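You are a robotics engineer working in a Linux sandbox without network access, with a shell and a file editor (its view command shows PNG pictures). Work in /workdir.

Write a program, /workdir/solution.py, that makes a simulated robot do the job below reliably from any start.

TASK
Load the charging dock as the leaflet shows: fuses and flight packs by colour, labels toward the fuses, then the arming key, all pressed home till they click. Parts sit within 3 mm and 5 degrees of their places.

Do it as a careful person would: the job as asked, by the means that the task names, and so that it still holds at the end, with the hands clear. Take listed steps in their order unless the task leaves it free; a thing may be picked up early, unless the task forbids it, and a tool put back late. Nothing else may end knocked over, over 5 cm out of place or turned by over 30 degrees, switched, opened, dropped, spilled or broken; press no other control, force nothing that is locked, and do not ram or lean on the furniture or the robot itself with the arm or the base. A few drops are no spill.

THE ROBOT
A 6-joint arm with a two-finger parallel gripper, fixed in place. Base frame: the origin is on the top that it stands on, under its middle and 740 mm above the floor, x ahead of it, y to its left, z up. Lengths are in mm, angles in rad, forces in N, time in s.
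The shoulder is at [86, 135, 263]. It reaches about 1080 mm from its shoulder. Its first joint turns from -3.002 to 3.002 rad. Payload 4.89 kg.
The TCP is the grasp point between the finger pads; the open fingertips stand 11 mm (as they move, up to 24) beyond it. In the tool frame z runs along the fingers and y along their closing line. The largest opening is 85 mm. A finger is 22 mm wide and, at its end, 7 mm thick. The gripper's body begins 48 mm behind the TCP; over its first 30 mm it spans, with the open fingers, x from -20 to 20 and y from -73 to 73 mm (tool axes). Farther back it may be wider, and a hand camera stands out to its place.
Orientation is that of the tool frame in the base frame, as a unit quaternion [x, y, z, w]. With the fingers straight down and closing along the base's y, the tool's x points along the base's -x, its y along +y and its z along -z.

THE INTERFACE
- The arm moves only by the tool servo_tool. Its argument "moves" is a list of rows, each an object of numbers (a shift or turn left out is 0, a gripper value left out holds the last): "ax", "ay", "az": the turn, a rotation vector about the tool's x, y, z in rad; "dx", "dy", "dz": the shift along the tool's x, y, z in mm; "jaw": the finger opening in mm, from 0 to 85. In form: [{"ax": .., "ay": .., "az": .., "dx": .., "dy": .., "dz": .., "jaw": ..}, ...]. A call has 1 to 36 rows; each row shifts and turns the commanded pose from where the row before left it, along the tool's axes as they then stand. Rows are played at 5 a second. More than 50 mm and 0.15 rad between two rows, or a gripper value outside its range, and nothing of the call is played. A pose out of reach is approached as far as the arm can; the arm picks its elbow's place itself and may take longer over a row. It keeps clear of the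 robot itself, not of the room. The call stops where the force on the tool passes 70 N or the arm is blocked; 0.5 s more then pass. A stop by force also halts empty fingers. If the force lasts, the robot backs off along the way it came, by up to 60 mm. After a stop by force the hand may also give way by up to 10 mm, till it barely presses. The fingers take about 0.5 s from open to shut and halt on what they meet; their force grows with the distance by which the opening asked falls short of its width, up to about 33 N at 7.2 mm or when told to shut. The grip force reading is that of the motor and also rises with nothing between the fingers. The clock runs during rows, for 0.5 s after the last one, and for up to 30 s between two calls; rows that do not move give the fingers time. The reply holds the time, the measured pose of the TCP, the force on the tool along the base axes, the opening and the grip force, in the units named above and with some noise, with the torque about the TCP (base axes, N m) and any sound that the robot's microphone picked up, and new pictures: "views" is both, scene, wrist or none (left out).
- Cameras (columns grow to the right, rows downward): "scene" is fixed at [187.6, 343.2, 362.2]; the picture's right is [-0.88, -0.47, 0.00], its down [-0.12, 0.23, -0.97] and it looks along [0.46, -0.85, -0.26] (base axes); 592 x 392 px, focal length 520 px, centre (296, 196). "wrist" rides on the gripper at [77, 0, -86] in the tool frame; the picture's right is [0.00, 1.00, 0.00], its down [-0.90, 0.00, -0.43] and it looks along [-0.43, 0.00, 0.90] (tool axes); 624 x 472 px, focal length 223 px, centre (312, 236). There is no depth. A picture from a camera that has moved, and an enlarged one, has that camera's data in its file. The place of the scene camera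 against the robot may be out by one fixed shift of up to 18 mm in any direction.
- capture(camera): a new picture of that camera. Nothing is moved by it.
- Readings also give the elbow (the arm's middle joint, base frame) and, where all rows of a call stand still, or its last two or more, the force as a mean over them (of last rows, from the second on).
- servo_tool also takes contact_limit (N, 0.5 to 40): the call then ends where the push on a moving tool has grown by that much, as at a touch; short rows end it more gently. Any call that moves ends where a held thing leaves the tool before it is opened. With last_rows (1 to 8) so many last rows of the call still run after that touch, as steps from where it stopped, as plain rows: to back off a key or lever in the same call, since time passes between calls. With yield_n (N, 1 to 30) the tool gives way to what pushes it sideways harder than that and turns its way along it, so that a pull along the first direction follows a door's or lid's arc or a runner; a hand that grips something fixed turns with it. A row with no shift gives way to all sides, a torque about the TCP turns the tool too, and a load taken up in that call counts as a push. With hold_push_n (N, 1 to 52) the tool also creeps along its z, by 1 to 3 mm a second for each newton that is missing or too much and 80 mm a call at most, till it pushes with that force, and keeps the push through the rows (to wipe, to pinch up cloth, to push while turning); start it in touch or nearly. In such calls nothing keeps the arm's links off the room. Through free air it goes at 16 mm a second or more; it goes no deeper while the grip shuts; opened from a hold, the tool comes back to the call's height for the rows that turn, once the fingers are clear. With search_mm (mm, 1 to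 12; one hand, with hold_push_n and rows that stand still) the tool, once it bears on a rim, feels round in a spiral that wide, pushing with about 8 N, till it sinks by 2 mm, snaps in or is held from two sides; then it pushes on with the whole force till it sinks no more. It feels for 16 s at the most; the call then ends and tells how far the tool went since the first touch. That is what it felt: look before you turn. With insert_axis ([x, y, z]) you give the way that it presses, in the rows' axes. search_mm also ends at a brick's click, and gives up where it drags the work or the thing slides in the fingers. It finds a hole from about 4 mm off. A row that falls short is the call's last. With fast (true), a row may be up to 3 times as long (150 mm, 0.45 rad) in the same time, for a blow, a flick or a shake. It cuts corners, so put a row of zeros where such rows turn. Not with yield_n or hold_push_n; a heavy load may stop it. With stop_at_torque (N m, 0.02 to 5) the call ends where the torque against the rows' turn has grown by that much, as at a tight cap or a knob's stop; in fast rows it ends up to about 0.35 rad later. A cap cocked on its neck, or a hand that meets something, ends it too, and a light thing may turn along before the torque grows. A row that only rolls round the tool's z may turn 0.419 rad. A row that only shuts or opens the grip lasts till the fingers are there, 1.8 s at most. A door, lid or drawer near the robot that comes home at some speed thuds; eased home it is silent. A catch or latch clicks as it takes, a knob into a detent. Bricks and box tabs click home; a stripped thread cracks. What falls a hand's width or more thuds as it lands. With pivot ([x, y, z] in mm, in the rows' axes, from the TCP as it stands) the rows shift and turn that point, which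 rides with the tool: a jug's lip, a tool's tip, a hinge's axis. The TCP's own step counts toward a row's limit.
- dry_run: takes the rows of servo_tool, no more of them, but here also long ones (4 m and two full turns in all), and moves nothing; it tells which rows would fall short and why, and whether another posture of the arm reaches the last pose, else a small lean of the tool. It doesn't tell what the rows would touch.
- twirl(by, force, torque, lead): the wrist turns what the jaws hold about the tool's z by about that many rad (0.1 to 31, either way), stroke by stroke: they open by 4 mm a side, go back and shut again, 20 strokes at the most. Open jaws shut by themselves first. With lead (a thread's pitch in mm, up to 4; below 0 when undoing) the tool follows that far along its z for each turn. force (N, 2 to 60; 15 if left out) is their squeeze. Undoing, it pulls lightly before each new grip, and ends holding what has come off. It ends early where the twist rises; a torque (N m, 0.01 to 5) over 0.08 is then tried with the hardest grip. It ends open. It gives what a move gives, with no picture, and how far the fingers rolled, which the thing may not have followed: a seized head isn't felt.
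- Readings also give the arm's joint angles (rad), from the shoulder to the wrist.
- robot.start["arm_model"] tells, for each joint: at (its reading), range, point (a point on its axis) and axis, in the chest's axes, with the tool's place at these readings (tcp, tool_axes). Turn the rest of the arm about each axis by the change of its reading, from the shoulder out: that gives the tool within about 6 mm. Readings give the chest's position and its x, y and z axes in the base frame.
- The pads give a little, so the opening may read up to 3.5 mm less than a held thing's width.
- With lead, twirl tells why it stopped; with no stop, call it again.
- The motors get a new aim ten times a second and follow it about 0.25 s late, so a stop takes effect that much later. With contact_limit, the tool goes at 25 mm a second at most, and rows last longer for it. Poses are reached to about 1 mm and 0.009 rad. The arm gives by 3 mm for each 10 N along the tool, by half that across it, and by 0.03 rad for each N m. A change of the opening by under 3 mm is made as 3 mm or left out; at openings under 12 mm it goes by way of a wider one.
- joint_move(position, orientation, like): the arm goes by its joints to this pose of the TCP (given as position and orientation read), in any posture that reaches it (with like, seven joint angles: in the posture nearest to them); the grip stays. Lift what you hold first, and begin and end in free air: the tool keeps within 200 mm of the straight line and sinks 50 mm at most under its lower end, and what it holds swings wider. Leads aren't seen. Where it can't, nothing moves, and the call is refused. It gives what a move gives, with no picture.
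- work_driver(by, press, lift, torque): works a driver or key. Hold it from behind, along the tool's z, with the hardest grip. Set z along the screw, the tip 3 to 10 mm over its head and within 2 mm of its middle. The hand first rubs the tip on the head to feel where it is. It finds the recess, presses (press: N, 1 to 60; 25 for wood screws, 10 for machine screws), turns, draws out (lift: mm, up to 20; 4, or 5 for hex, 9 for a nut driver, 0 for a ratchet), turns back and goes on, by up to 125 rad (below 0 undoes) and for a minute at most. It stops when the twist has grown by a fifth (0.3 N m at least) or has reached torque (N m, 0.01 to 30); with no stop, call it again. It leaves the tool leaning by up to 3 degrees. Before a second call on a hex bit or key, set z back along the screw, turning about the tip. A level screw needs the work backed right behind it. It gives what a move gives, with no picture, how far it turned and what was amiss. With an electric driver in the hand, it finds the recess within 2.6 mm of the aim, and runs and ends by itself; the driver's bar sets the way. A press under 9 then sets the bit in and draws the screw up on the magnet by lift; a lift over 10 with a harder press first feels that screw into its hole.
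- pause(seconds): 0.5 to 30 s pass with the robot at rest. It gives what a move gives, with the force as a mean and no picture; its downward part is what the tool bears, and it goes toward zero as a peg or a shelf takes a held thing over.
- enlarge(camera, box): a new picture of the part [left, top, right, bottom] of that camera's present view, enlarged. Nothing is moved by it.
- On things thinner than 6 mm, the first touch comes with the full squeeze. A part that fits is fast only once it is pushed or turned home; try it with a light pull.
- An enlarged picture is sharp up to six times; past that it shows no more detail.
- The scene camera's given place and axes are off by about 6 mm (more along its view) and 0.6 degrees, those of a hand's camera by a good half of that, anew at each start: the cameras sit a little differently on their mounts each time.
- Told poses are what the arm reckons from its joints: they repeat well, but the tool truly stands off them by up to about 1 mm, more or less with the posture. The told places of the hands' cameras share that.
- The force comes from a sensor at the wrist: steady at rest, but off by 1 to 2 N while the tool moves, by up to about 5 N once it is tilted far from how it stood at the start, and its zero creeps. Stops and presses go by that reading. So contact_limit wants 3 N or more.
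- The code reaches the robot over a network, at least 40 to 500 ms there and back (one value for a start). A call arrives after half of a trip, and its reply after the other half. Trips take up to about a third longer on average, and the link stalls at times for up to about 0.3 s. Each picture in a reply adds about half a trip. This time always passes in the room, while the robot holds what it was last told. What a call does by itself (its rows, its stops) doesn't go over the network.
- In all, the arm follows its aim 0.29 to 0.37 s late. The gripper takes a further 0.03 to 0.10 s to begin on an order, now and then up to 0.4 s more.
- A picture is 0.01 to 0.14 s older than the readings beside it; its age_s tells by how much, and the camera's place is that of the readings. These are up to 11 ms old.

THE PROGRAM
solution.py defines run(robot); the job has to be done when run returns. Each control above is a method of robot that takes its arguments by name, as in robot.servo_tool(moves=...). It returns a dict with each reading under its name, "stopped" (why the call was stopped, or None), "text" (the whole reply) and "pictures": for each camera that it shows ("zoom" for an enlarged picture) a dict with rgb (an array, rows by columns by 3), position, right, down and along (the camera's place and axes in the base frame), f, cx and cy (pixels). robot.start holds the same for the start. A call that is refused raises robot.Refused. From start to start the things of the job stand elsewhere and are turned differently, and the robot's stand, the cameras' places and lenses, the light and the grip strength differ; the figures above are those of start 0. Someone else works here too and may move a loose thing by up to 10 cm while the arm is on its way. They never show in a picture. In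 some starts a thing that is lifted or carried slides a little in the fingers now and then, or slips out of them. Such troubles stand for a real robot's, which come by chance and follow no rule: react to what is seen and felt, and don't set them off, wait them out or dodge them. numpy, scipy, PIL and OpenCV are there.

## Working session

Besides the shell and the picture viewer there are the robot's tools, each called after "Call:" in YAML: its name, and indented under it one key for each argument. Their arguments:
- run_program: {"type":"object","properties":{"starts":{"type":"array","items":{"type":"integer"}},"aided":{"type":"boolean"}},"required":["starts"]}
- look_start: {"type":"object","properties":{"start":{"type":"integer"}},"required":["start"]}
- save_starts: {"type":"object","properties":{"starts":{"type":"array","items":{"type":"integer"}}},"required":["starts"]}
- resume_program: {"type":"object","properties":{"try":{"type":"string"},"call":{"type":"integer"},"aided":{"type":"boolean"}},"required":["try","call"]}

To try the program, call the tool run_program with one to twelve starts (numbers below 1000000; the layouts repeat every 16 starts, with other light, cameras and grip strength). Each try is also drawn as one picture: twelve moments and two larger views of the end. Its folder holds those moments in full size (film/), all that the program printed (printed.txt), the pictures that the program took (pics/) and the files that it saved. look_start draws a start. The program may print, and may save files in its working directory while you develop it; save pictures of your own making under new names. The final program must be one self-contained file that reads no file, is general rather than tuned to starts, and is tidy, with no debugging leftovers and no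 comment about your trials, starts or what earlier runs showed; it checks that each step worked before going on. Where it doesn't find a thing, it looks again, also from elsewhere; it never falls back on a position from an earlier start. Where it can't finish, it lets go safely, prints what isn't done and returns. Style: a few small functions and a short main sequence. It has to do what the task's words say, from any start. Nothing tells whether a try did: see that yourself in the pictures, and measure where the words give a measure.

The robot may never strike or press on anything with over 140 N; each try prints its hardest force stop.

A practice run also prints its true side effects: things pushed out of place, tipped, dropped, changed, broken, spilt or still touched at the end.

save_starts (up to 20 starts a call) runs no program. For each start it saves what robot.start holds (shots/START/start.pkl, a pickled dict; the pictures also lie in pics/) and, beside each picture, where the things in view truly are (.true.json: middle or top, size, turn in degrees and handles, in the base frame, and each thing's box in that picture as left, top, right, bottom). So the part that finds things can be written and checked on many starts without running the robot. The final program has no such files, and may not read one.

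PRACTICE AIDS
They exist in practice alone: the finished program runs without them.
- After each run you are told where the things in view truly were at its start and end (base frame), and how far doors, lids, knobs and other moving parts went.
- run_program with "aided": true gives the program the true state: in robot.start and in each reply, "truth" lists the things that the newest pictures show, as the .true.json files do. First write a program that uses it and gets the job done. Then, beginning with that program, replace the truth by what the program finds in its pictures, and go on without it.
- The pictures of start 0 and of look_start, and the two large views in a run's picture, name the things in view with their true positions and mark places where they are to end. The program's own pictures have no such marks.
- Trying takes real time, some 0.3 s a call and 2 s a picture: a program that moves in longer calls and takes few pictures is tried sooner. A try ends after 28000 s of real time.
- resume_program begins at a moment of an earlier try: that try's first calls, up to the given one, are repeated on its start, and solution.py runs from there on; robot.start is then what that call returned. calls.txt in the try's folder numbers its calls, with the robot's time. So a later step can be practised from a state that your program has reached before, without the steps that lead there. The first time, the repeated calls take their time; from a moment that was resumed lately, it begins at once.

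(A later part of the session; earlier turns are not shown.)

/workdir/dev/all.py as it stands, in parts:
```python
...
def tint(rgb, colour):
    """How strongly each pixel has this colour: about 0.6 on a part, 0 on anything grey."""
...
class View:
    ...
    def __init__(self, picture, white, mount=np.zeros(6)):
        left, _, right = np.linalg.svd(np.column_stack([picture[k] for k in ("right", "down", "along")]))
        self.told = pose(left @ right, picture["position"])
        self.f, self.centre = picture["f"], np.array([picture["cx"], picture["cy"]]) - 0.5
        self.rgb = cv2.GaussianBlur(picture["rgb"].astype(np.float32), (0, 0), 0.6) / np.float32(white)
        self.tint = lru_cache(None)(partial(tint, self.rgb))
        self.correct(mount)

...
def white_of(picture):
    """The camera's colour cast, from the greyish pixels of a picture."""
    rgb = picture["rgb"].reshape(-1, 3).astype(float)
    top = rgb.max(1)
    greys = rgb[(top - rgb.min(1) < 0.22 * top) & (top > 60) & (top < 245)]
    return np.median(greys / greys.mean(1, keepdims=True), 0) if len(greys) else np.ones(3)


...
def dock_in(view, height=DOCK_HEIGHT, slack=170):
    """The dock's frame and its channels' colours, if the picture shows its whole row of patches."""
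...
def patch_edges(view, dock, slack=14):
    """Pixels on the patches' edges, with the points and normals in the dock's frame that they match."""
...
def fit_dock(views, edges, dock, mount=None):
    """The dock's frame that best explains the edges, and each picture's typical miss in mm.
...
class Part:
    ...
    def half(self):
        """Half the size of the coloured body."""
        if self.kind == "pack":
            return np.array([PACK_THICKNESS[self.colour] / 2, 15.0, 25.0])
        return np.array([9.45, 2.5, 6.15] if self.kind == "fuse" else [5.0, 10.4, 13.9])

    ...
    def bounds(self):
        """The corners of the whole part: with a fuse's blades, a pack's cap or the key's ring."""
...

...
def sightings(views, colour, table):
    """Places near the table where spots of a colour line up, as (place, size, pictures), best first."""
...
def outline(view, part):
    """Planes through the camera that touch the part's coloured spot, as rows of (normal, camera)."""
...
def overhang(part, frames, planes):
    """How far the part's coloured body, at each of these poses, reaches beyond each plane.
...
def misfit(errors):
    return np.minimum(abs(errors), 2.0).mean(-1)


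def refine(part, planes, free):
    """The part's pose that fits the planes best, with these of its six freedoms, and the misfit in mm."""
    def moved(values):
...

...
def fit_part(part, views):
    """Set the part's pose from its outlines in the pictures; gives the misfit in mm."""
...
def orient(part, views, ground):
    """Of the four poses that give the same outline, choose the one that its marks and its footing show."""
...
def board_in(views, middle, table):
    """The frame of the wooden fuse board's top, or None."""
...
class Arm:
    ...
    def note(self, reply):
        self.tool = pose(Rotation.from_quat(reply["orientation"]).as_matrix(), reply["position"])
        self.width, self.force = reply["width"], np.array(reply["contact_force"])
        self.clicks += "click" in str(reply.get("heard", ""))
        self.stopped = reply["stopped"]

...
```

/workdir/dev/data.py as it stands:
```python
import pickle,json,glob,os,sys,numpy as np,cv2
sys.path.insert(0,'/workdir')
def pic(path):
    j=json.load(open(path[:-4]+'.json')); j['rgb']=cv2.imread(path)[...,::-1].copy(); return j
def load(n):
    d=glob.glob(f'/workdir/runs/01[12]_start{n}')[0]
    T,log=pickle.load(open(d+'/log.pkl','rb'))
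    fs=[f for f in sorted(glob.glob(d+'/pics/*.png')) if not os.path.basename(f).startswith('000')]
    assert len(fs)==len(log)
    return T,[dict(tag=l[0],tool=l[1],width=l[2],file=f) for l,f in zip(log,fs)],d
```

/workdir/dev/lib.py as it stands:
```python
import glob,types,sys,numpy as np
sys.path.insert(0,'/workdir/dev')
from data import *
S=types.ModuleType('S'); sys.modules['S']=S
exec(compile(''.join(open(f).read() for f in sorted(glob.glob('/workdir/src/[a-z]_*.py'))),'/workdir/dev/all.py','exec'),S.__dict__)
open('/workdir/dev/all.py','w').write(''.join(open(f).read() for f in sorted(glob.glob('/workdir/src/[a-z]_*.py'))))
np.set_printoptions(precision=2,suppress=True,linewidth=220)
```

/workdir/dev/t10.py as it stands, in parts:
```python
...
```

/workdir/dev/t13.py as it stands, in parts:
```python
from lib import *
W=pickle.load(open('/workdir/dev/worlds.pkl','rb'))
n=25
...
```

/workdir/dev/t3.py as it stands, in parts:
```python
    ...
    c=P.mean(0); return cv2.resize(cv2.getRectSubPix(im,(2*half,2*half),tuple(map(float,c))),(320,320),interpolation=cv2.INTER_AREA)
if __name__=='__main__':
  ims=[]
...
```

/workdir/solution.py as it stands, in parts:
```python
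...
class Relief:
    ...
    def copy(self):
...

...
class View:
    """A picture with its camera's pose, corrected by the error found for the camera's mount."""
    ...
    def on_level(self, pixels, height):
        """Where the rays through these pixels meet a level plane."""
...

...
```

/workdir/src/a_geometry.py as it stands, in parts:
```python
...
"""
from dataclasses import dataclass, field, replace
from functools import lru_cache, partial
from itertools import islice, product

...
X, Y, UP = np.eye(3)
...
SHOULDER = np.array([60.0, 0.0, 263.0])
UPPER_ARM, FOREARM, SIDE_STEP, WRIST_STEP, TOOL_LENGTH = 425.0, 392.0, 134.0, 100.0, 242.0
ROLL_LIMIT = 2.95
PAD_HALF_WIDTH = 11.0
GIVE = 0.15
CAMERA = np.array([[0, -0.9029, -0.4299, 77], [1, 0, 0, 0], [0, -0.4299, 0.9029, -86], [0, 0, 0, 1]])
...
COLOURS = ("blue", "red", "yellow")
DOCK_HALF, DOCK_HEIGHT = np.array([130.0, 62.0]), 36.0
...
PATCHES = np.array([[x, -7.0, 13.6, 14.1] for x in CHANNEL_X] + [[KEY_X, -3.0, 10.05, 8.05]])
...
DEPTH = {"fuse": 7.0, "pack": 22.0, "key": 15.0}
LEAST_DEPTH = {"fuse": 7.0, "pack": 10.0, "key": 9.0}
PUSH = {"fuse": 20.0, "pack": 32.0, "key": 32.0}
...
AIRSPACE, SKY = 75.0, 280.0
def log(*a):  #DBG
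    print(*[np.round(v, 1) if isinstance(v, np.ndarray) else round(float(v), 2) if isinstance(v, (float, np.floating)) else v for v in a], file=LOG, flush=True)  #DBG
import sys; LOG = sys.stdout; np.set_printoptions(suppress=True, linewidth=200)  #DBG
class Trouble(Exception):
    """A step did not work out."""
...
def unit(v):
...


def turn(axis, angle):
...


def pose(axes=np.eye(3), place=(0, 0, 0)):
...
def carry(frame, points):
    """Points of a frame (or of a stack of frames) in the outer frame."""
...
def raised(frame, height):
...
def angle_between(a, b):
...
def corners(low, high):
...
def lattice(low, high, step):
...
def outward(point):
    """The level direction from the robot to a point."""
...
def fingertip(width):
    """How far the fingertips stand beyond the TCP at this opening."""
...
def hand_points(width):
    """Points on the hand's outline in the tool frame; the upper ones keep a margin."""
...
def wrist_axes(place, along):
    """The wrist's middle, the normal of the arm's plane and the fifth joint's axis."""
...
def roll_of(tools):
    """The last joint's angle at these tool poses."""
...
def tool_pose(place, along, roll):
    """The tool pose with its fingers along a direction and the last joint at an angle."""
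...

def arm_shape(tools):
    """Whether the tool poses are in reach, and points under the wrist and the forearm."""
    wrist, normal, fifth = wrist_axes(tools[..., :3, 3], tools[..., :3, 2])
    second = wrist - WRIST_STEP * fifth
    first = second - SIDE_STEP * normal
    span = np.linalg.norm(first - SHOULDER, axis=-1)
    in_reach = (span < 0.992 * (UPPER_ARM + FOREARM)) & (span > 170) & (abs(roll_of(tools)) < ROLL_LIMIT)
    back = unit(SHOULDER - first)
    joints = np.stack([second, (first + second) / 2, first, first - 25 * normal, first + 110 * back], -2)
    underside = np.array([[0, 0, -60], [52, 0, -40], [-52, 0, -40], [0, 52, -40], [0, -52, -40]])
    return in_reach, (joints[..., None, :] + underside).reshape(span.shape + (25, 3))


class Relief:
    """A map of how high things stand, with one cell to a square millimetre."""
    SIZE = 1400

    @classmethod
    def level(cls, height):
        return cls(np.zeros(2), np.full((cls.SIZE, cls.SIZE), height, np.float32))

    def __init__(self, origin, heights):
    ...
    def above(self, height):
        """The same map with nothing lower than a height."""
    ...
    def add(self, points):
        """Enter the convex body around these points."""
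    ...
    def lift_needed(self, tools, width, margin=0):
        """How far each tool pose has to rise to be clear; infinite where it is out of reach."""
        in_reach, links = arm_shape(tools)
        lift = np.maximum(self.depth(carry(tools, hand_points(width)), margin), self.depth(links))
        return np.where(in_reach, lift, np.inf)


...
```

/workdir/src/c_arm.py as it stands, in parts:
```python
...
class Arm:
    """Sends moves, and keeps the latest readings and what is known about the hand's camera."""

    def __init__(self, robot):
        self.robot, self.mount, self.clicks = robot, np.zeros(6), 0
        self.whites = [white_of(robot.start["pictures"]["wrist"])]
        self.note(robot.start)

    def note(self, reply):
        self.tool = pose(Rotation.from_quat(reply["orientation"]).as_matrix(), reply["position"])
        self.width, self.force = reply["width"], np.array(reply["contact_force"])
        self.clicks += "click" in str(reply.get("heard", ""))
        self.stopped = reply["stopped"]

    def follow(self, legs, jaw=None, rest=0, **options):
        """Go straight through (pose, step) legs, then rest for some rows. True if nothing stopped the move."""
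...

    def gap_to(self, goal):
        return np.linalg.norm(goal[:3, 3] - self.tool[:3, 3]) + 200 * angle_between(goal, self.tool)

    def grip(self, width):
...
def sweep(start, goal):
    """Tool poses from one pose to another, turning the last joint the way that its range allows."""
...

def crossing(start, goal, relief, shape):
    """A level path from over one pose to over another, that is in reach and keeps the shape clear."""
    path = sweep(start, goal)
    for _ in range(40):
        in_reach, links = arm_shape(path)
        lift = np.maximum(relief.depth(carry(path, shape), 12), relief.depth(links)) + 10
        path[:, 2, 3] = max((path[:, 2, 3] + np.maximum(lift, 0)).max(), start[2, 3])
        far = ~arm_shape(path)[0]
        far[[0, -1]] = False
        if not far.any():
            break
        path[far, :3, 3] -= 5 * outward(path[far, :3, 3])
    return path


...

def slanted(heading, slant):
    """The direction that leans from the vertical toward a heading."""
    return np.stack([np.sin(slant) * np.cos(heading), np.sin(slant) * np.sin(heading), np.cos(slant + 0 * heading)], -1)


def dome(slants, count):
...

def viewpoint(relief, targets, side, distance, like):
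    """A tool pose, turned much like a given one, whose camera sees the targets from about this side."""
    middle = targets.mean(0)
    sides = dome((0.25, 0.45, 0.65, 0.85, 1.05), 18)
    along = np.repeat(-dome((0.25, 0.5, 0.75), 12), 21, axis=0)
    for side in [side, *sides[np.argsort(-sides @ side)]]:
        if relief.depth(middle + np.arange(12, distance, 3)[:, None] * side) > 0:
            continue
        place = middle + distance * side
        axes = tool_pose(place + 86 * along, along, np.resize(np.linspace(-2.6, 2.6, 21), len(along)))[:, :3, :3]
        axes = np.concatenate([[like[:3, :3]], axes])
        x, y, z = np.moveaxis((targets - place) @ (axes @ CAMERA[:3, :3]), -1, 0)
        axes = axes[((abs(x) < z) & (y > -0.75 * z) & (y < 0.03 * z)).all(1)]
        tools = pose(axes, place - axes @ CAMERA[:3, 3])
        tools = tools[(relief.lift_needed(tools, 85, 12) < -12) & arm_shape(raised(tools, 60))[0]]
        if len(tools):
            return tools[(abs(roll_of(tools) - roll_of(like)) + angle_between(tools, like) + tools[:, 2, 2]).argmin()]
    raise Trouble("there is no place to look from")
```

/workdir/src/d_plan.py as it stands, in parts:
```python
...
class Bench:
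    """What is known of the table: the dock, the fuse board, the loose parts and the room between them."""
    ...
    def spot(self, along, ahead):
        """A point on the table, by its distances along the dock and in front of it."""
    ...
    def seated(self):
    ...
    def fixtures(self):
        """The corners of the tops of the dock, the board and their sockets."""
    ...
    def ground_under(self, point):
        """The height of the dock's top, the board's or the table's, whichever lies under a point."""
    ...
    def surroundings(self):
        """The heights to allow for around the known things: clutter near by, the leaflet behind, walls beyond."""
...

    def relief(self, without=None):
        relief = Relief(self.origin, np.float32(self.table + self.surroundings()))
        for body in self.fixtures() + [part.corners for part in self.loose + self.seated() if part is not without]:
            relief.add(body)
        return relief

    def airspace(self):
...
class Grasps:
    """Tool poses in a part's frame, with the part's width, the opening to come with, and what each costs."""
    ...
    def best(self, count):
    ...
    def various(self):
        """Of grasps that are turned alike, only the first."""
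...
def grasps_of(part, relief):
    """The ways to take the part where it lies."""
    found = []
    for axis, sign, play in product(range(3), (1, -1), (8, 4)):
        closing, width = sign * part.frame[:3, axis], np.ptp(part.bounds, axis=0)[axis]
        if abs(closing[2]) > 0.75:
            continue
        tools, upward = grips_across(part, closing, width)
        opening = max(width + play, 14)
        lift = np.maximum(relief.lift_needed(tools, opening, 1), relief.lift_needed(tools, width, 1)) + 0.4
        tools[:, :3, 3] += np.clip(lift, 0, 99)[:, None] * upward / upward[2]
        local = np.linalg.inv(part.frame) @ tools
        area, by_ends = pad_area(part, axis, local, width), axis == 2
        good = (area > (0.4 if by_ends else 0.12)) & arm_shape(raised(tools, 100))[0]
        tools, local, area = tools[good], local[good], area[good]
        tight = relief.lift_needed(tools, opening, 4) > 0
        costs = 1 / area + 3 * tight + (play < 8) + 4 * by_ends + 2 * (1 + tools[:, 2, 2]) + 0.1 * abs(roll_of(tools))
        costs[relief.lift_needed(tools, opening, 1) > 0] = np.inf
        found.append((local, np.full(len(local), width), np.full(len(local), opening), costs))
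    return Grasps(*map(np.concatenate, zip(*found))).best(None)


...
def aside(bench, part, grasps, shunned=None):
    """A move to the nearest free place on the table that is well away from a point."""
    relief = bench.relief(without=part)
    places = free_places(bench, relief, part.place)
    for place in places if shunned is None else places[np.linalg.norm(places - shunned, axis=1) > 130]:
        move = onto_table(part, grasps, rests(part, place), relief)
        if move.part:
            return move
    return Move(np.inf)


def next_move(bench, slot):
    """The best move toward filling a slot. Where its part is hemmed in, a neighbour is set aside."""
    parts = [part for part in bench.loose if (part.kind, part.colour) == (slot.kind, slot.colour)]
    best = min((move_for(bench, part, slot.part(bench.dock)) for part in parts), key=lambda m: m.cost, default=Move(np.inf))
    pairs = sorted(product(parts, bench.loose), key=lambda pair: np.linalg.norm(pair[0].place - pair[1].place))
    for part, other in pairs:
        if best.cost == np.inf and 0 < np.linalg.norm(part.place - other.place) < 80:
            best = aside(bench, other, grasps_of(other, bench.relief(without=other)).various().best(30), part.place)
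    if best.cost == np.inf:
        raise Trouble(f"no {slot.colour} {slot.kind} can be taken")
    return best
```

```bash
cd /workdir && python3 - <<'E'
p='src/a_geometry.py'; s=open(p).read()
s=s.replace('''ROLL_LIMIT = 2.95''','''SPAN_RANGE, ROLL_LIMIT = (170.0, 0.992 * (UPPER_ARM + FOREARM)), 2.95''')
old=s[s.index('def arm_shape'):s.index('class Relief')]
new='''def arm_shape(tools):
    """The distance that the elbow has to span for these tool poses, and points under the wrist and the forearm."""
    wrist, normal, fifth = wrist_axes(tools[..., :3, 3], tools[..., :3, 2])
    second = wrist - WRIST_STEP * fifth
    first = second - SIDE_STEP * normal
    span = np.linalg.norm(first - SHOULDER, axis=-1)
    joints = np.stack([second, (first + second) / 2, first, first - 25 * normal, first + 110 * unit(SHOULDER - first)], -2)
    underside = np.array([[0, 0, -60], [52, 0, -40], [-52, 0, -40], [0, 52, -40], [0, -52, -40]])
    return span, (joints[..., None, :] + underside).reshape(span.shape + (25, 3))


def in_reach(tools):
    span = arm_shape(tools)[0]
    return (span > SPAN_RANGE[0]) & (span < SPAN_RANGE[1]) & (abs(roll_of(tools)) < ROLL_LIMIT)


'''
s=s.replace(old,new)
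s=s.replace('''        in_reach, links = arm_shape(tools)
        lift = np.maximum(self.depth(carry(tools, hand_points(width)), margin), self.depth(links))
        return np.where(in_reach, lift, np.inf)''','''        lift = np.maximum(self.depth(carry(tools, hand_points(width)), margin), self.depth(arm_shape(tools)[1]))
        return np.where(in_reach(tools), lift, np.inf)''')
s=s.replace("UPPER_ARM, FOREARM, SIDE_STEP, WRIST_STEP, TOOL_LENGTH = 425.0, 392.0, 134.0, 100.0, 242.0","SIDE_STEP, WRIST_STEP, TOOL_LENGTH = 134.0, 100.0, 242.0").replace("(170.0, 0.992 * (UPPER_ARM + FOREARM))","(170.0, 810.0)")
open(p,'w').write(s)
p='src/d_plan.py'; s=open(p).read()
s=s.replace("arm_shape(raised(tools, 100))[0]","in_reach(raised(tools, 100))")
s=s.replace('''    def relief(self, without=None):
        relief = Relief(self.origin, np.float32(self.table + self.surroundings()))
        for body in self.fixtures() + [part.corners for part in self.loose + self.seated() if part is not without]:
            relief.add(body)
        return relief
''','''    def relief_with(self, parts):
        relief = Relief(self.origin, np.float32(self.table + self.surroundings()))
        for body in self.fixtures() + [part.corners for part in parts]:
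            relief.add(body)
        return relief

    def relief(self, without=None):
        return self.relief_with([part for part in self.loose + self.seated() if part is not without])
''')
s=s.replace('''def next_move(bench, slot):
    """The best move toward filling a slot. Where its part is hemmed in, a neighbour is set aside."""
''','''def make_room(bench, part, shunned):
    """A move that takes a part well away from a point."""
    return aside(bench, part, grasps_of(part, bench.relief(without=part)).various().best(30), shunned)


def next_move(bench, slot):
    """The best move toward filling a slot. What is in the way, or would be walled in by the packs, is set aside."""
    full = bench.relief_with([other.part(bench.dock) for other in bench.slots if other.kind == "pack"])
    for part in bench.loose if slot.kind == "pack" else ():
        if np.linalg.norm(part.place - bench.dock[:3, 3]) < 250 and not len(grasps_of(part, full).costs):
            move = make_room(bench, part, bench.dock[:3, 3])
            if move.part:
                return move
''')
s=s.replace("best = aside(bench, other, grasps_of(other, bench.relief(without=other)).various().best(30), part.place)","best = make_room(bench, other, part.place)")
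s=s.replace('''    for place in places if shunned is None else places[np.linalg.norm(places - shunned, axis=1) > 130]:
''','''    if shunned is not None:
        places = places[np.linalg.norm(places - shunned, axis=1) > 130]
    for place in places[:120]:
''')
s+='''

def press_pose(seat, relief):
    """The tool pose at which the lowest edge of the shut fingers bears on the top of a seated part."""
    top = carry(seat.frame, seat.bounds[1] * UP)[0]
    leans = np.radians(np.arange(-50, 51, 5))
    headings = seat.frame[:3, :3] @ turn(UP, np.arange(4) * np.pi / 2) @ turn(X, np.pi)
    axes = (headings[:, None] @ turn(X, leans)).reshape(-1, 3, 3)
    edge = np.outer(np.tile(np.sign(leans), 4), -6 * Y) + fingertip(0) * UP
    tools = pose(axes, top - (axes @ edge[..., None])[..., 0])
    costs = tools[:, 2, 2] + 0.02 * abs(roll_of(tools))
    costs[(relief.lift_needed(raised(tools, 1.5), 0, 1) > 0) | ~in_reach(raised(tools, 60))] = np.inf
    if costs.min() == np.inf:
        raise Trouble("the fingers cannot get at the part's top")
    return tools[costs.argmin()]
'''
open(p,'w').write(s)
p='src/c_arm.py'; s=open(p).read()
s=s.replace('''        self.robot, self.mount, self.clicks = robot, np.zeros(6), 0
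''','''        self.robot, self.mount, self.clicks, self.load = robot, np.zeros(6), 0, None
''').replace('"""Sends moves, and keeps the latest readings and what is known about the hand\'s camera."""','"""Sends moves, and keeps the latest readings, the camera\'s errors and the held part in the tool frame."""')
s=s.replace('''        self.stopped = reply["stopped"]
''','''        self.stopped = reply.get("stopped")
        self.reply = reply  #DBG
        if "heard" in reply: log("      heard", reply["heard"])  #DBG
''')
s=s.replace('''    def gap_to(self, goal):''','''    def holds(self):
        return self.load is not None and self.width > 0.8

    def shape(self, jaw):
        """Points on the hand, as it is and at another opening, and on what it holds."""
        load = [carry(self.load.frame, lattice(*self.load.bounds, 10))] if self.load else []
        return np.vstack([hand_points(self.width), hand_points(self.width if jaw is None else jaw), *load])

    def gap_to(self, goal):''')
old=s[s.index('def crossing'):s.index('def slanted')]
new='''def aloft(tools, airspace, shape):
    """The tool poses, raised until the shape is clear and drawn in until they are in reach."""
    tools = tools.copy()
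    for _ in range(12):
        span, links = arm_shape(tools)
        lift = np.maximum(airspace.depth(carry(tools, shape), 12), airspace.depth(links)) + 8
        excess = span - np.clip(span, *SPAN_RANGE)
        tools[:, :3, 3] += np.outer(np.maximum(lift, 0), UP) - 1.1 * excess[:, None] * outward(tools[:, :3, 3])
    return tools


def travel(arm, goal, airspace, jaw=None):
    """Rise into free air and go through it, to the goal or to the nearest free place over it."""
    shape = arm.shape(jaw)
    for _ in range(3):
        start, end = aloft(np.array([arm.tool, goal]), airspace, shape)
        if arm.gap_to(start) > 4:
            arm.follow([(start, 20)])
        arm.follow([(step, 49) for step in aloft(sweep(arm.tool, end)[1:], airspace, shape)], jaw, rest=2)
        if arm.load and not arm.holds():
            raise Trouble("the part slipped from the fingers")
        if arm.gap_to(end) < 8:
            return
        log("   travel gap", arm.gap_to(end), arm.stopped, arm.tool[:3, 3], end[:3, 3], arm_shape(end)[0], roll_of(end))  #DBG
    raise Trouble(f"the arm did not get to its place ({arm.stopped})")


def settle(arm, goal, within):
    """Go carefully to the goal, and correct until the tool stands right over it."""
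    for tries in range(10):
        if not arm.follow([(goal, 5)], contact_limit=6) and arm.gap_to(goal) > 4 and tries:
            raise Trouble("something is in the way")
        if np.linalg.norm((goal - arm.tool)[:2, 3]) < within + 0.04 * tries and arm.gap_to(goal) < 4:
            return


def touch_down(arm, goal, beyond):
    """Come down on a goal, and feel on for a way beyond it until something is touched."""
    settle(arm, raised(goal, 7), 0.6)
    for _ in range(2):
        arm.follow([(raised(goal, -beyond), 1)], contact_limit=3)
        if arm.tool[2, 3] < goal[2, 3] + 2.5:
            return
    raise Trouble("something is under the fingers")


def push(arm, way, force, step=0.6, **options):
    """Sink by a way and push harder by a force, straight down although the arm gives more along the tool."""
    along = arm.tool[:3, 2]
    shift = way * UP + GIVE * force * (UP + along * along[2])
    arm.follow([(pose(arm.tool[:3, :3], arm.tool[:3, 3] - shift), step)], **options)


'''
s=s.replace(old,new)
old=s[s.index('def viewpoint'):]
new='''def viewpoint(relief, airspace, targets, side, distance, like):
    """A tool pose, turned much like a given one, whose camera sees the targets from about this side."""
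    middle = targets.mean(0)
    sides = dome((0.25, 0.45, 0.65, 0.85), 18)
    along = np.repeat(-dome((0.25, 0.5, 0.75), 12), 21, axis=0)
    for side in [side, *sides[np.argsort(-sides @ side)]]:
        if relief.depth(middle + np.arange(12, distance, 3)[:, None] * side) > max(relief.depth(middle[None]), 0):
            continue
        place = middle + distance * side
        axes = tool_pose(place + 86 * along, along, np.resize(np.linspace(-2.6, 2.6, 21), len(along)))[:, :3, :3]
        axes = np.concatenate([[like[:3, :3]], axes])
        x, y, z = np.moveaxis((targets - place) @ (axes @ CAMERA[:3, :3]), -1, 0)
        axes = axes[((abs(x) < 1.05 * z) & (y > -0.75 * z) & (y < 0.03 * z)).all(1)]
        tools = pose(axes, place - axes @ CAMERA[:3, 3])
        tools = tools[airspace.lift_needed(tools, 85, 12) < -9]
        if len(tools):
            return tools[(abs(roll_of(tools) - roll_of(like)) + angle_between(tools, like) + tools[:, 2, 2]).argmin()]
    raise Trouble("there is no place to look from")
'''
s=s.replace(old,new)
open(p,'w').write(s)
E
cat > src/e_survey.py <<'E'


# ---------------------------------------------------------------- looking over the bench

def look(arm, bench, targets, side, distance, part=None, like=None):
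    """Go and take a picture of the targets from about this side; an enlarged one if it is of a part."""
    relief, airspace = bench.relief(without=part), bench.airspace()
    tool = viewpoint(relief, airspace, targets, side, distance, arm.tool if like is None else like)
    travel(arm, tool, airspace, None if arm.load else 85)
    return arm.picture(part.place, 110) if part else arm.picture()


def lookouts(arm):
    """Poses high over the table, first where the scene camera sees red things and then to both sides."""
    picture = arm.robot.start["pictures"]["scene"]
    scene = View(picture, white_of(picture))
    reds = scene.on_level(np.argwhere(scene.tint("red") > 0.4)[:, ::-1], 0)
    reds = reds[np.linalg.norm(reds - SHOULDER, axis=1) < 1400]
    hint = np.median(reds, 0) if len(reds) else arm.tool[:3, 3]
    radius = np.clip(np.linalg.norm((hint - SHOULDER)[:2]) - 60, 400, 800)
    for swing, roll in product((0, 0.35, -0.35, 0.7, -0.7), (0.0, 1.5, -1.5)):
        place = SHOULDER * [1, 1, 0] + radius * turn(UP, swing) @ outward(hint)
        yield tool_pose(place + (SKY + 50) * UP, -UP, roll)


def find_bench(arm):
    for tool in lookouts(arm):
        travel(arm, tool, Relief.level(SKY), 85)
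        view = arm.picture()
        found = dock_in(view)
        board = found and board_in([view], found[0][:3, 3], found[0][2, 3] - DOCK_HEIGHT)
        if board is not None:
            return Bench(*found, board)
    raise Trouble("the dock is nowhere to be seen")


def row_ends(dock):
    return carry(dock, [[-135, -7, 0], [135, -7, 0]])


def calibrate(arm, bench):
    """Find the dock and the error of the camera's mount together, from pictures at many angles."""
    for _ in range(3):
        views, edges = [], []
        for roll, swing, slant in ((-2, 0, 0), (-1, 1.1, 0.6), (0, 0, 0.6), (1, -1.1, 0.6), (2, 0, 0.1)):
            side = turn(UP, swing) @ (np.sin(slant) * bench.front + np.cos(slant) * UP)
            like = tool_pose(bench.dock[:3, 3] + 150 * side, -side, float(roll))
            view = look(arm, bench, row_ends(bench.dock), side, 240, like=like)
            found = dock_in(view, bench.table + DOCK_HEIGHT, 30)
            if found:
                bench.dock = found[0]
                views.append(view)
                edges.append(patch_edges(view, bench.dock, 4))
        if len(views) >= 4:
            dock, mount, misses = fit_dock(views, edges, bench.dock, arm.mount)
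            log("calibrated", dock[:3, 3], mount, np.array(misses) * 10)  #DBG
            if max(misses) < 0.6:
                arm.mount, bench.dock, bench.table = mount, dock, dock[2, 3] - DOCK_HEIGHT
                return
    raise Trouble("the dock could not be measured")


def dock_seen(bench, view, dock):
    """Take the dock's frame from a picture if that shows it near this one."""
    edges = patch_edges(view, dock, 3)
    if len(edges[0]) < 24:
        log("   few edges", len(edges[0]))  #DBG
        return False
    fitted, _, (miss,) = fit_dock([view], [edges], dock)
    log("   dock", len(edges[0]), miss, (np.linalg.inv(bench.dock) @ fitted)[:3, 3], 100 * angle_between(fitted, bench.dock))  #DBG
    if miss < 0.4 and abs(fitted[2, 3] - bench.table - DOCK_HEIGHT) < 3:
        bench.dock = fitted
        return True
    return False


def find_dock(arm, bench):
    """Look for the dock again, for it may have been moved."""
    for lean in (0.15, 0.4, -0.1, 0.6):
        view = look(arm, bench, row_ends(bench.dock), unit(UP - lean * bench.dock[:3, 1]), 330)
        found = dock_in(view, bench.table + DOCK_HEIGHT, 20)
        if found and dock_seen(bench, view, found[0]):
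            return
    raise Trouble("the dock is not to be seen")


def best_fit(part, views):
    """The part fitted to the pictures as the kind of thing that they show best, and its misfit."""
    fits = []
    for kind in ("key",) if part.colour == "green" else ("fuse", "pack"):
        trial = replace(part, kind=kind)
        fits.append((fit_part(trial, views) if fit_part(trial, views) < np.inf else np.inf, trial))
    return min(fits, key=lambda fit: fit[0])[::-1]


def inspect(arm, bench, part):
    """Replace a roughly known part by what close pictures from all round show there. Gives that, or None."""
    home = np.arctan2(*-outward(part.place)[1::-1])
    views = [look(arm, bench, part.place[None], slanted(home + swing, 0.66), 230, part) for swing in (-1.9, 0, 1.9)]
    found, score = best_fit(part, views)
    bench.loose.remove(part)
    if score > 0.55:
        log("   no part", part.colour, found.kind, part.place, score)  #DBG
        return None
    orient(found, views, bench.ground_under(found.place))
    bench.loose.append(found)
    bench.stands = np.vstack([bench.stands, found.place])
    log("   part", found.colour, found.kind, found.place - bench.table * UP, score, found.frame[2, :3], "yaw", np.degrees(np.arctan2(found.frame[1, 0], found.frame[0, 0])))  #DBG
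    return found


def belongs_to_dock(bench, colour, place):
    """Whether a spot of colour is one of the dock's patches or a seated part."""
    x, y, _ = (place - bench.dock[:3, 3]) @ bench.dock[:3, :3]
    slots = [slot for slot in bench.slots if slot.colour == colour and abs(x - PATCHES[slot.channel, 0]) < 20]
    return bool(slots) and -45 < y < 50


def spot_parts(bench, views):
    """The known parts that the pictures still show, and rough fits of the others."""
    kept, rough = [], []
    for colour in COLOURS + ("green",):
        for place, _, seen in sightings(views, colour, bench.table):
            offset = place - bench.middle
            if belongs_to_dock(bench, colour, place) or offset @ bench.front < -150 or np.linalg.norm(offset) > 520:
                continue
            part, score = best_fit(Part("fuse", colour, pose(place=place)), seen)
            height = part.place[2] - bench.ground_under(part.place)
            if score > 1.1 or not -4 < height < part.half[2] + 14:
                continue
            near = [p for p in bench.loose + rough if p.colour == colour and np.linalg.norm(p.place - part.place) < 9]
            if not near:
                rough.append(part)
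            elif near[0] in bench.loose and near[0] not in kept:
                kept.append(near[0])
    return kept, rough


def missing(bench):
    """The open slots for which no loose part is known."""
    stock = Counter((part.kind, part.colour) for part in bench.loose)
    return Counter((slot.kind, slot.colour) for slot in bench.slots if not slot.filled) - stock


def survey(arm, bench):
    """Find the board and the loose parts, and look again from other sides while some are missing."""
    for lean, shift in ((0, 0), (0.4, 50), (-0.3, -50)):
        strips = [np.array([bench.spot(x + shift, -90), bench.spot(x + shift, 340)]) for x in range(-300, 301, 100)]
        side = unit(UP - lean * outward(bench.middle) + abs(lean) * bench.front / 2)
        views = [look(arm, bench, strip, side, 290) for strip in strips]
        board = board_in(views, bench.middle, bench.table)
        bench.board = bench.board if board is None else board
        kept, rough = spot_parts(bench, views)
        bench.loose = kept + rough
        log("survey", len(kept), len(rough), arm.reply["clock"])  #DBG
        while rough:
            part = min(rough, key=lambda p: np.linalg.norm(p.place - arm.tool[:3, 3]))
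            rough.remove(part)
            inspect(arm, bench, part)
        if not missing(bench):
            return
        log("missing", missing(bench))  #DBG
E
cat > src/f_actions.py <<'E'


# ---------------------------------------------------------------- handling the parts

def line_up(arm, bench, part, grasp):
    """From over the part, turned as for the grasp, see that it is still there and where exactly."""
    airspace, planes = bench.airspace(), []
    for side in (-35, 35):
        travel(arm, part.frame @ grasp.tools @ pose(place=[0, side, 0]), airspace, 85)
        planes.append(outline(arm.picture(part.place, part.span + 15), part))
    planes = np.vstack(planes)
    frame = refine(part, np.vstack([part.planes, planes, planes]), [0, 1, 2, 5])[0]
    score = misfit(overhang(part, frame, planes)) if len(planes) else np.inf
    log("   line up", len(planes), score, (frame - part.frame)[:3, 3], 100 * angle_between(frame, part.frame))  #DBG
    if score > 0.8 or np.linalg.norm((frame - part.frame)[:3, 3]) > 3:
        raise Trouble(f"the {part.colour} {part.kind} is not where it was")
    part.frame = frame


def gripped(part, tool):
    """The part in the tool frame, once the pads have centred it and lie flat on it."""
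    frame = np.linalg.inv(tool) @ part.frame
    side = frame[:3, abs(frame[1, :3]).argmax()]
    held = replace(part, frame=pose(turn(np.cross(side * np.sign(side[1]), Y), 1.0) @ frame[:3, :3], frame[:3, 3]))
    log("   off centre", held.corners[:, 1].mean())  #DBG
    held.frame[1, 3] -= held.corners[:, 1].mean()
    return held


def take(arm, bench, part, grasp):
    line_up(arm, bench, part, grasp)
    goal = part.frame @ grasp.tools
    travel(arm, goal, bench.airspace(), grasp.openings)
    lying = part.kind == "fuse" and abs(part.frame[2, 2]) < 0.8
    touch_down(arm, goal, 1.5 * lying)
    log("   down", (arm.tool - goal)[:3, 3], bool(arm.stopped), arm.force)  #DBG
    arm.grip(0)
    if abs(arm.width - grasp.widths + 1) > 3:
        raise Trouble(f"the fingers did not close on the {part.colour} {part.kind} as they should ({arm.width} mm)")
    arm.load = gripped(part, arm.tool)
    bench.loose.remove(part)
    arm.follow([(raised(arm.tool, 12), 3)])
    log("   took", arm.width, arm.reply["grip_force"], arm.reply["clock"])  #DBG


def check_load(arm):
    """See how the part lies in the fingers now, for it may have slid."""
    seen = replace(arm.load, frame=arm.tool @ arm.load.frame)
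    planes = outline(arm.picture(seen.place, seen.span + 5), seen)
    if not len(planes):
        raise Trouble("the part is not in the fingers")
    planes = np.hstack([planes[:, :3] @ arm.tool[:3, :3], carry(np.linalg.inv(arm.tool), planes[:, 3:])])
    before = misfit(overhang(arm.load, arm.load.frame, planes))
    frame, score = refine(arm.load, planes, [0, 1, 2, 4])
    change = frame @ np.linalg.inv(pose(arm.load.frame[:3, :3]))
    log("   in hand", before, score, (frame - arm.load.frame)[:3, 3], np.degrees(np.arcsin(change[0, 2])))  #DBG
    DUMP.append((arm.load.kind, arm.load.colour, arm.load.frame.copy(), planes))  #DBG
    if before > 0.8 and score < 0.5 * before:
        arm.load.frame = frame


def release(arm):
    arm.grip(min(max(arm.width + 5, 14), 85))
    arm.load = None
    arm.follow([(raised(arm.tool, 25), 6)])


def set_down(arm, bench, frame):
    """Put the held part on the table, and look how it has come to lie."""
    travel(arm, frame @ np.linalg.inv(arm.load.frame), bench.airspace())
    check_load(arm)
    part, goal = replace(arm.load, frame=frame), frame @ np.linalg.inv(arm.load.frame)
    touch_down(arm, raised(goal, max(bench.relief().lift_needed(goal, arm.width), 0)), 3)
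    log("   set", (arm.tool - goal)[:3, 3], bool(arm.stopped))  #DBG
    release(arm)
    bench.loose.append(part)
    if not inspect(arm, bench, part):
        raise Trouble(f"the {part.colour} {part.kind} is not where it was put")


def enter(arm, goal, dock, kind):
    """Feel around the goal until the part's end sinks into the opening."""
    depth = DEPTH[kind]
    for x, y in ((0, 0), (0, 1), (0, -1), (1, 0), (-1, 0), (0, 2), (0, -2), (1, 1), (-1, -1), (1, -1), (-1, 1)):
        aim = pose(goal[:3, :3], goal[:3, 3] + dock[:3, :2] @ (x, y))
        settle(arm, raised(aim, depth + 2.5), 0.25)
        tare = arm.force
        before = (arm.tool - goal)[:3, 3] @ dock[:3, :3]  #DBG
        push(arm, arm.tool[2, 3] - aim[2, 3] - depth + 2.5, 9, contact_limit=11)
        log("   probe", x, y, before, "->", (arm.tool - goal)[:3, 3] @ dock[:3, :3], (arm.force - tare) @ dock[:3, :3], bool(arm.stopped))  #DBG
        if arm.tool[2, 3] < aim[2, 3] + depth - 1.5 and not arm.stopped:
            return tare
        arm.follow([(raised(arm.tool, 3), 3)])
    raise Trouble(f"the {kind} did not go into its opening")


def press(arm, lowest, tare, limit):
    """Push down until the click, a height or a force is reached, then ease off. True at a click."""
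    clicks = arm.clicks
    if arm.force[2] - tare[2] < 4 and arm.tool[2, 3] > lowest + 3:
        push(arm, arm.tool[2, 3] - lowest - 2, 0, 1.5, contact_limit=6)
    for _ in range(20):
        log("   press", arm.tool[2, 3] - lowest, arm.force - tare)  #DBG
        if arm.clicks > clicks or arm.tool[2, 3] < lowest or arm.force[2] - tare[2] > limit:
            break
        push(arm, 0.6, 3.5)
    push(arm, 0, tare[2] - arm.force[2], 3)
    return arm.clicks > clicks


def press_on_top(arm, bench, seat):
    """Press a part that stands in its opening home with the shut fingers."""
    goal = press_pose(seat, bench.relief())
    travel(arm, goal, bench.relief_with([replace(seat, frame=raised(seat.frame, 20))]).above(bench.table + AIRSPACE), 0)
    settle(arm, raised(goal, DEPTH[seat.kind] + 3), 0.5)
    clicked = press(arm, goal[2, 3] - 2, arm.force, 40)
    arm.follow([(raised(arm.tool, 25), 6)])
    return clicked


def insert(arm, bench, slot, frame):
    """Bring the held part over its seat, put it in and press it home."""
    in_dock = np.linalg.inv(bench.dock) @ frame
    travel(arm, frame @ np.linalg.inv(arm.load.frame), bench.airspace())
    if not dock_seen(bench, arm.picture(), bench.dock):
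        find_dock(arm, bench)
        travel(arm, bench.dock @ in_dock @ np.linalg.inv(arm.load.frame), bench.airspace())
    check_load(arm)
    goal = bench.dock @ in_dock @ np.linalg.inv(arm.load.frame)
    short = bench.relief().lift_needed(goal, max(arm.width + 5, 14), 1) + 0.5
    if short > DEPTH[slot.kind] - LEAST_DEPTH[slot.kind] + 3:
        raise Trouble("there is no room for the fingers")
    tare = enter(arm, goal, bench.dock, slot.kind)
    clicked = press(arm, goal[2, 3] + max(short, -12), tare, PUSH[slot.kind])
    log("   seated", clicked, (arm.tool - goal)[:3, 3] @ bench.dock[:3, :3], "short", short, arm.reply["clock"])  #DBG
    release(arm)
    if not clicked and not press_on_top(arm, bench, slot.part(bench.dock)):
        raise Trouble(f"{slot} did not click")
    slot.filled = True


def let_go(arm, bench):
    """Free the hand: set down what it holds, and rise."""
    if arm.holds():
        held = replace(arm.load, frame=arm.tool @ arm.load.frame)
        grasp = Grasps(np.linalg.inv(arm.load.frame)[None], np.array([arm.width]), np.zeros(1), np.zeros(1))
        move = aside(bench, held, grasp)
        if move.part:
            return set_down(arm, bench, move.frame)
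    release(arm)


def fill(arm, bench, slot):
    """Get a part home in this slot, looking over the bench anew whenever a step goes wrong."""
    for _ in range(8):
        try:
            move = next_move(bench, slot)
            log(slot, "<-", move.part.kind, move.part.place, "home" if move.home else move.frame[:3, 3], move.cost, move.grasp.widths, np.degrees(np.arccos(np.clip([-(move.part.frame @ move.grasp.tools)[2, 2], -(move.frame @ move.grasp.tools)[2, 2]], -1, 1))))  #DBG
            take(arm, bench, move.part, move.grasp)
            if move.home:
                return insert(arm, bench, slot, move.frame)
            set_down(arm, bench, move.frame)
        except Trouble as trouble:
            print(f"Trying again for {slot}: {trouble}.")
            TROUBLES.append(1)  #DBG
            if len(TROUBLES) > 3: raise  #DBG
            let_go(arm, bench)
            find_dock(arm, bench)
            survey(arm, bench)
    raise Trouble(f"{slot} could not be put in")


DUMP, TROUBLES = [], []  #DBG
def run(robot):
    arm, bench = Arm(robot), None
    try:
        bench = find_bench(arm)
        calibrate(arm, bench)
        survey(arm, bench)
        for slot in bench.slots:
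            fill(arm, bench, slot)
        print("The dock is loaded.")
    except (Trouble, robot.Refused) as trouble:
        left = ", ".join(str(slot) for slot in bench.slots if not slot.filled) if bench else "all parts"
        print(f"Stopped, as {trouble}. Not home: {left}.")
    if bench:
        travel(arm, raised(arm.tool, 60), bench.airspace())
    import pickle; pickle.dump(DUMP, open("dump.pkl", "wb"))  #DBG
E
sed -i 's/^from dataclasses import/from collections import Counter\nfrom dataclasses import/; s/from itertools import islice, product/from itertools import product/' src/a_geometry.py
cat > dev/build.py <<'E'
import glob,sys
s=''.join(open(f).read() for f in sorted(glob.glob('/workdir/src/[a-z]_*.py')))
if 'final' in sys.argv: s=''.join(l for l in s.splitlines(True) if '#DBG' not in l)
else: s=s.replace("LOG = sys.stdout;","LOG = open('log.txt', 'w');")
open('/workdir/solution.py','w').write(s); compile(s,'s','exec'); print(len(s.splitlines()),'lines')
E
python3 dev/build.py; python3 dev/t10.py 25; python3 - <<'E'
import sys; sys.path.insert(0,'/workdir/dev')
from lib import *
seat=S.Part('pack','red',S.pose(place=[1050,0,20])); t=S.press_pose(seat,S.Relief.level(0)); print(t); P=S.carry(t,S.hand_points(0)); print(P[P[:,2]<P[:,2].min()+.1].mean(0))
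E
```

```text
1376 lines
25 37  f19/23:45>45(7.4) f19/27:20>20(2.9) f19/27:20>20(2.8) f19/27:10>10(10.2)~ f19/27:55>35(5.9) f19/27:10>10(10.2)~ f19/27:55>35(5.8) f19/27:0>0(7.8)~ f19/27:55>35(5.8) k21/29:15>15(2.0)~ p19/27:10>10(3.4) p30/38:25>25(3.7) p30/38:20>20(3.6) p30/38:10>10(2.7) p30/38:5>5(2.6) p30/38:0>0(2.6) k21/29:0>0(2.5)
[[   0.      0.94    0.34 1036.08]
 [   1.     -0.     -0.      0.  ]
 [   0.      0.34   -0.94   73.69]
 [   0.      0.      0.      1.  ]]
[1037.78    0.     48.55]
```

```bash
cd /workdir && sed -i 's/edge = np.outer(np.tile(np.sign(leans), 4), -6 \* Y)/edge = np.outer(np.tile(np.sign(leans), 4), 6.5 * Y)/' src/d_plan.py && python3 dev/build.py && cat > dev/fake.py <<'E'
# kinematic dry run of the looking phase with stand-in pictures (checks for code errors only)
from lib import *
from scipy.spatial.transform import Rotation as Rot
class Fake:
    class Refused(Exception): pass
    def __init__(s,n):
        s.start=pickle.load(open(f'/workdir/shots/{n}/start.pkl','rb'))
        s.p=np.array(s.start['position']); s.R=Rot.from_quat(s.start['orientation']); s.t=0; s.n=0; s.w=85; s.path=[]
    def rep(s): return dict(position=s.p.tolist(),orientation=s.R.as_quat().tolist(),width=s.w,contact_force=[0,0,0],stopped=None,clock=s.t,pictures={k:s.start['pictures']['wrist'] for k in('wrist','zoom')})
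    def servo_tool(s,moves,**k):
        assert 1<=len(moves)<=36
        for m in moves:
            d=np.array([m.get(k,0) for k in('dx','dy','dz')]); a=np.array([m.get(k,0) for k in('ax','ay','az')])
            assert np.linalg.norm(d)<=50 and np.linalg.norm(a)<=.15
            s.p=s.p+s.R.apply(d); s.R=s.R*Rot.from_rotvec(a); s.w=m.get('jaw',s.w); s.path.append((s.p,s.R.as_matrix()))
        s.t+=.2*len(moves)+.8; return s.rep()
    def capture(s,**k): s.n+=1; return s.rep()
    enlarge=capture
if __name__=='__main__':
    import time
    W=pickle.load(open('/workdir/dev/worlds.pkl','rb'))
    for n in map(int,sys.argv[1:]):
        f=Fake(n); t=time.time(); arm=S.Arm(f); dock,cols,board,parts=W[n+16]; B=S.Bench(dock,cols,board); out=''
        S.travel(arm,next(S.lookouts(arm)),S.Relief.level(S.SKY),85)
        for roll, swing, slant in ((-2, 0, 0), (-1, 1.1, 0.6), (0, 0, 0.6), (1, -1.1, 0.6), (2, 0, 0.1)):
            side = S.turn(S.UP, swing) @ (np.sin(slant) * B.front + np.cos(slant) * S.UP)
            S.look(arm,B,S.row_ends(dock),side,240,like=S.tool_pose(dock[:3,3]+150*side,-side,float(roll))); out+=f' {S.roll_of(arm.tool):.1f}/{np.degrees(np.arccos(min(1,-arm.tool[2,2]))):.0f}'
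        out+=f' t={f.t:.0f} |'
        for x in range(-300,301,100):
            S.look(arm,B,np.array([B.spot(x,-90),B.spot(x,340)]),S.UP,290); c=(arm.tool@S.CAMERA)[:3,3]-B.spot(x,125); out+=f' {S.roll_of(arm.tool):.1f}/{np.degrees(np.arccos(S.unit(c)[2])):.0f}'
        P=S.pose(np.array([r for p,r in f.path]),np.array([p for p,r in f.path]))
        print(n,round(f.t),f.n,round(time.time()-t,1),'unreach',(~S.in_reach(P)).sum(),'zmax',P[:,2,3].max().round(),out)
E
cd dev && python3 fake.py 0 1 3 6 7 9 12
```

```text
1376 lines
0 35 12 2.7 unreach 0 zmax 330.0  -2.0/0 -1.2/29 0.9/29 0.9/34 1.4/0 t=21 | 2.1/0 2.3/0 2.5/0 2.5/0 2.5/0 2.5/0 2.6/0
1 40 12 2.7 unreach 0 zmax 330.0  -2.0/14 -0.9/29 -0.5/43 1.2/29 2.0/0 t=21 | 0.4/0 0.4/0 0.4/0 0.4/0 0.3/0 -2.5/0 -2.6/0
3 37 12 2.7 unreach 0 zmax 330.0  2.6/14 2.6/29 -0.0/34 2.6/14 2.3/14 t=24 | 1.2/0 1.3/0 1.4/0 1.5/0 1.7/0 1.7/0 1.9/0
6 33 12 2.7 unreach 0 zmax 330.0  -2.0/0 -1.2/14 1.0/29 1.2/14 1.7/14 t=19 | 2.2/0 2.3/0 2.4/0 2.5/0 2.5/0 2.6/0 2.6/14
7 41 12 2.8 unreach 0 zmax 330.0  2.3/0 2.0/29 -0.2/29 -0.0/14 2.0/14 t=23 | -2.6/14 -2.6/0 -2.6/0 -2.5/0 -2.3/0 -2.2/0 -2.1/0
9 41 12 2.7 unreach 0 zmax 330.0  2.3/14 2.0/43 0.0/34 0.2/14 2.3/14 t=23 | -2.0/0 -2.0/0 -2.0/0 -1.9/0 -1.8/0 -1.6/0 -1.5/0
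12 35 12 2.8 unreach 0 zmax 330.0  -2.0/0 -1.7/29 0.7/29 0.9/34 1.4/0 t=20 | 1.7/0 2.1/0 2.2/0 2.3/0 2.4/0 2.5/0 2.5/0
```

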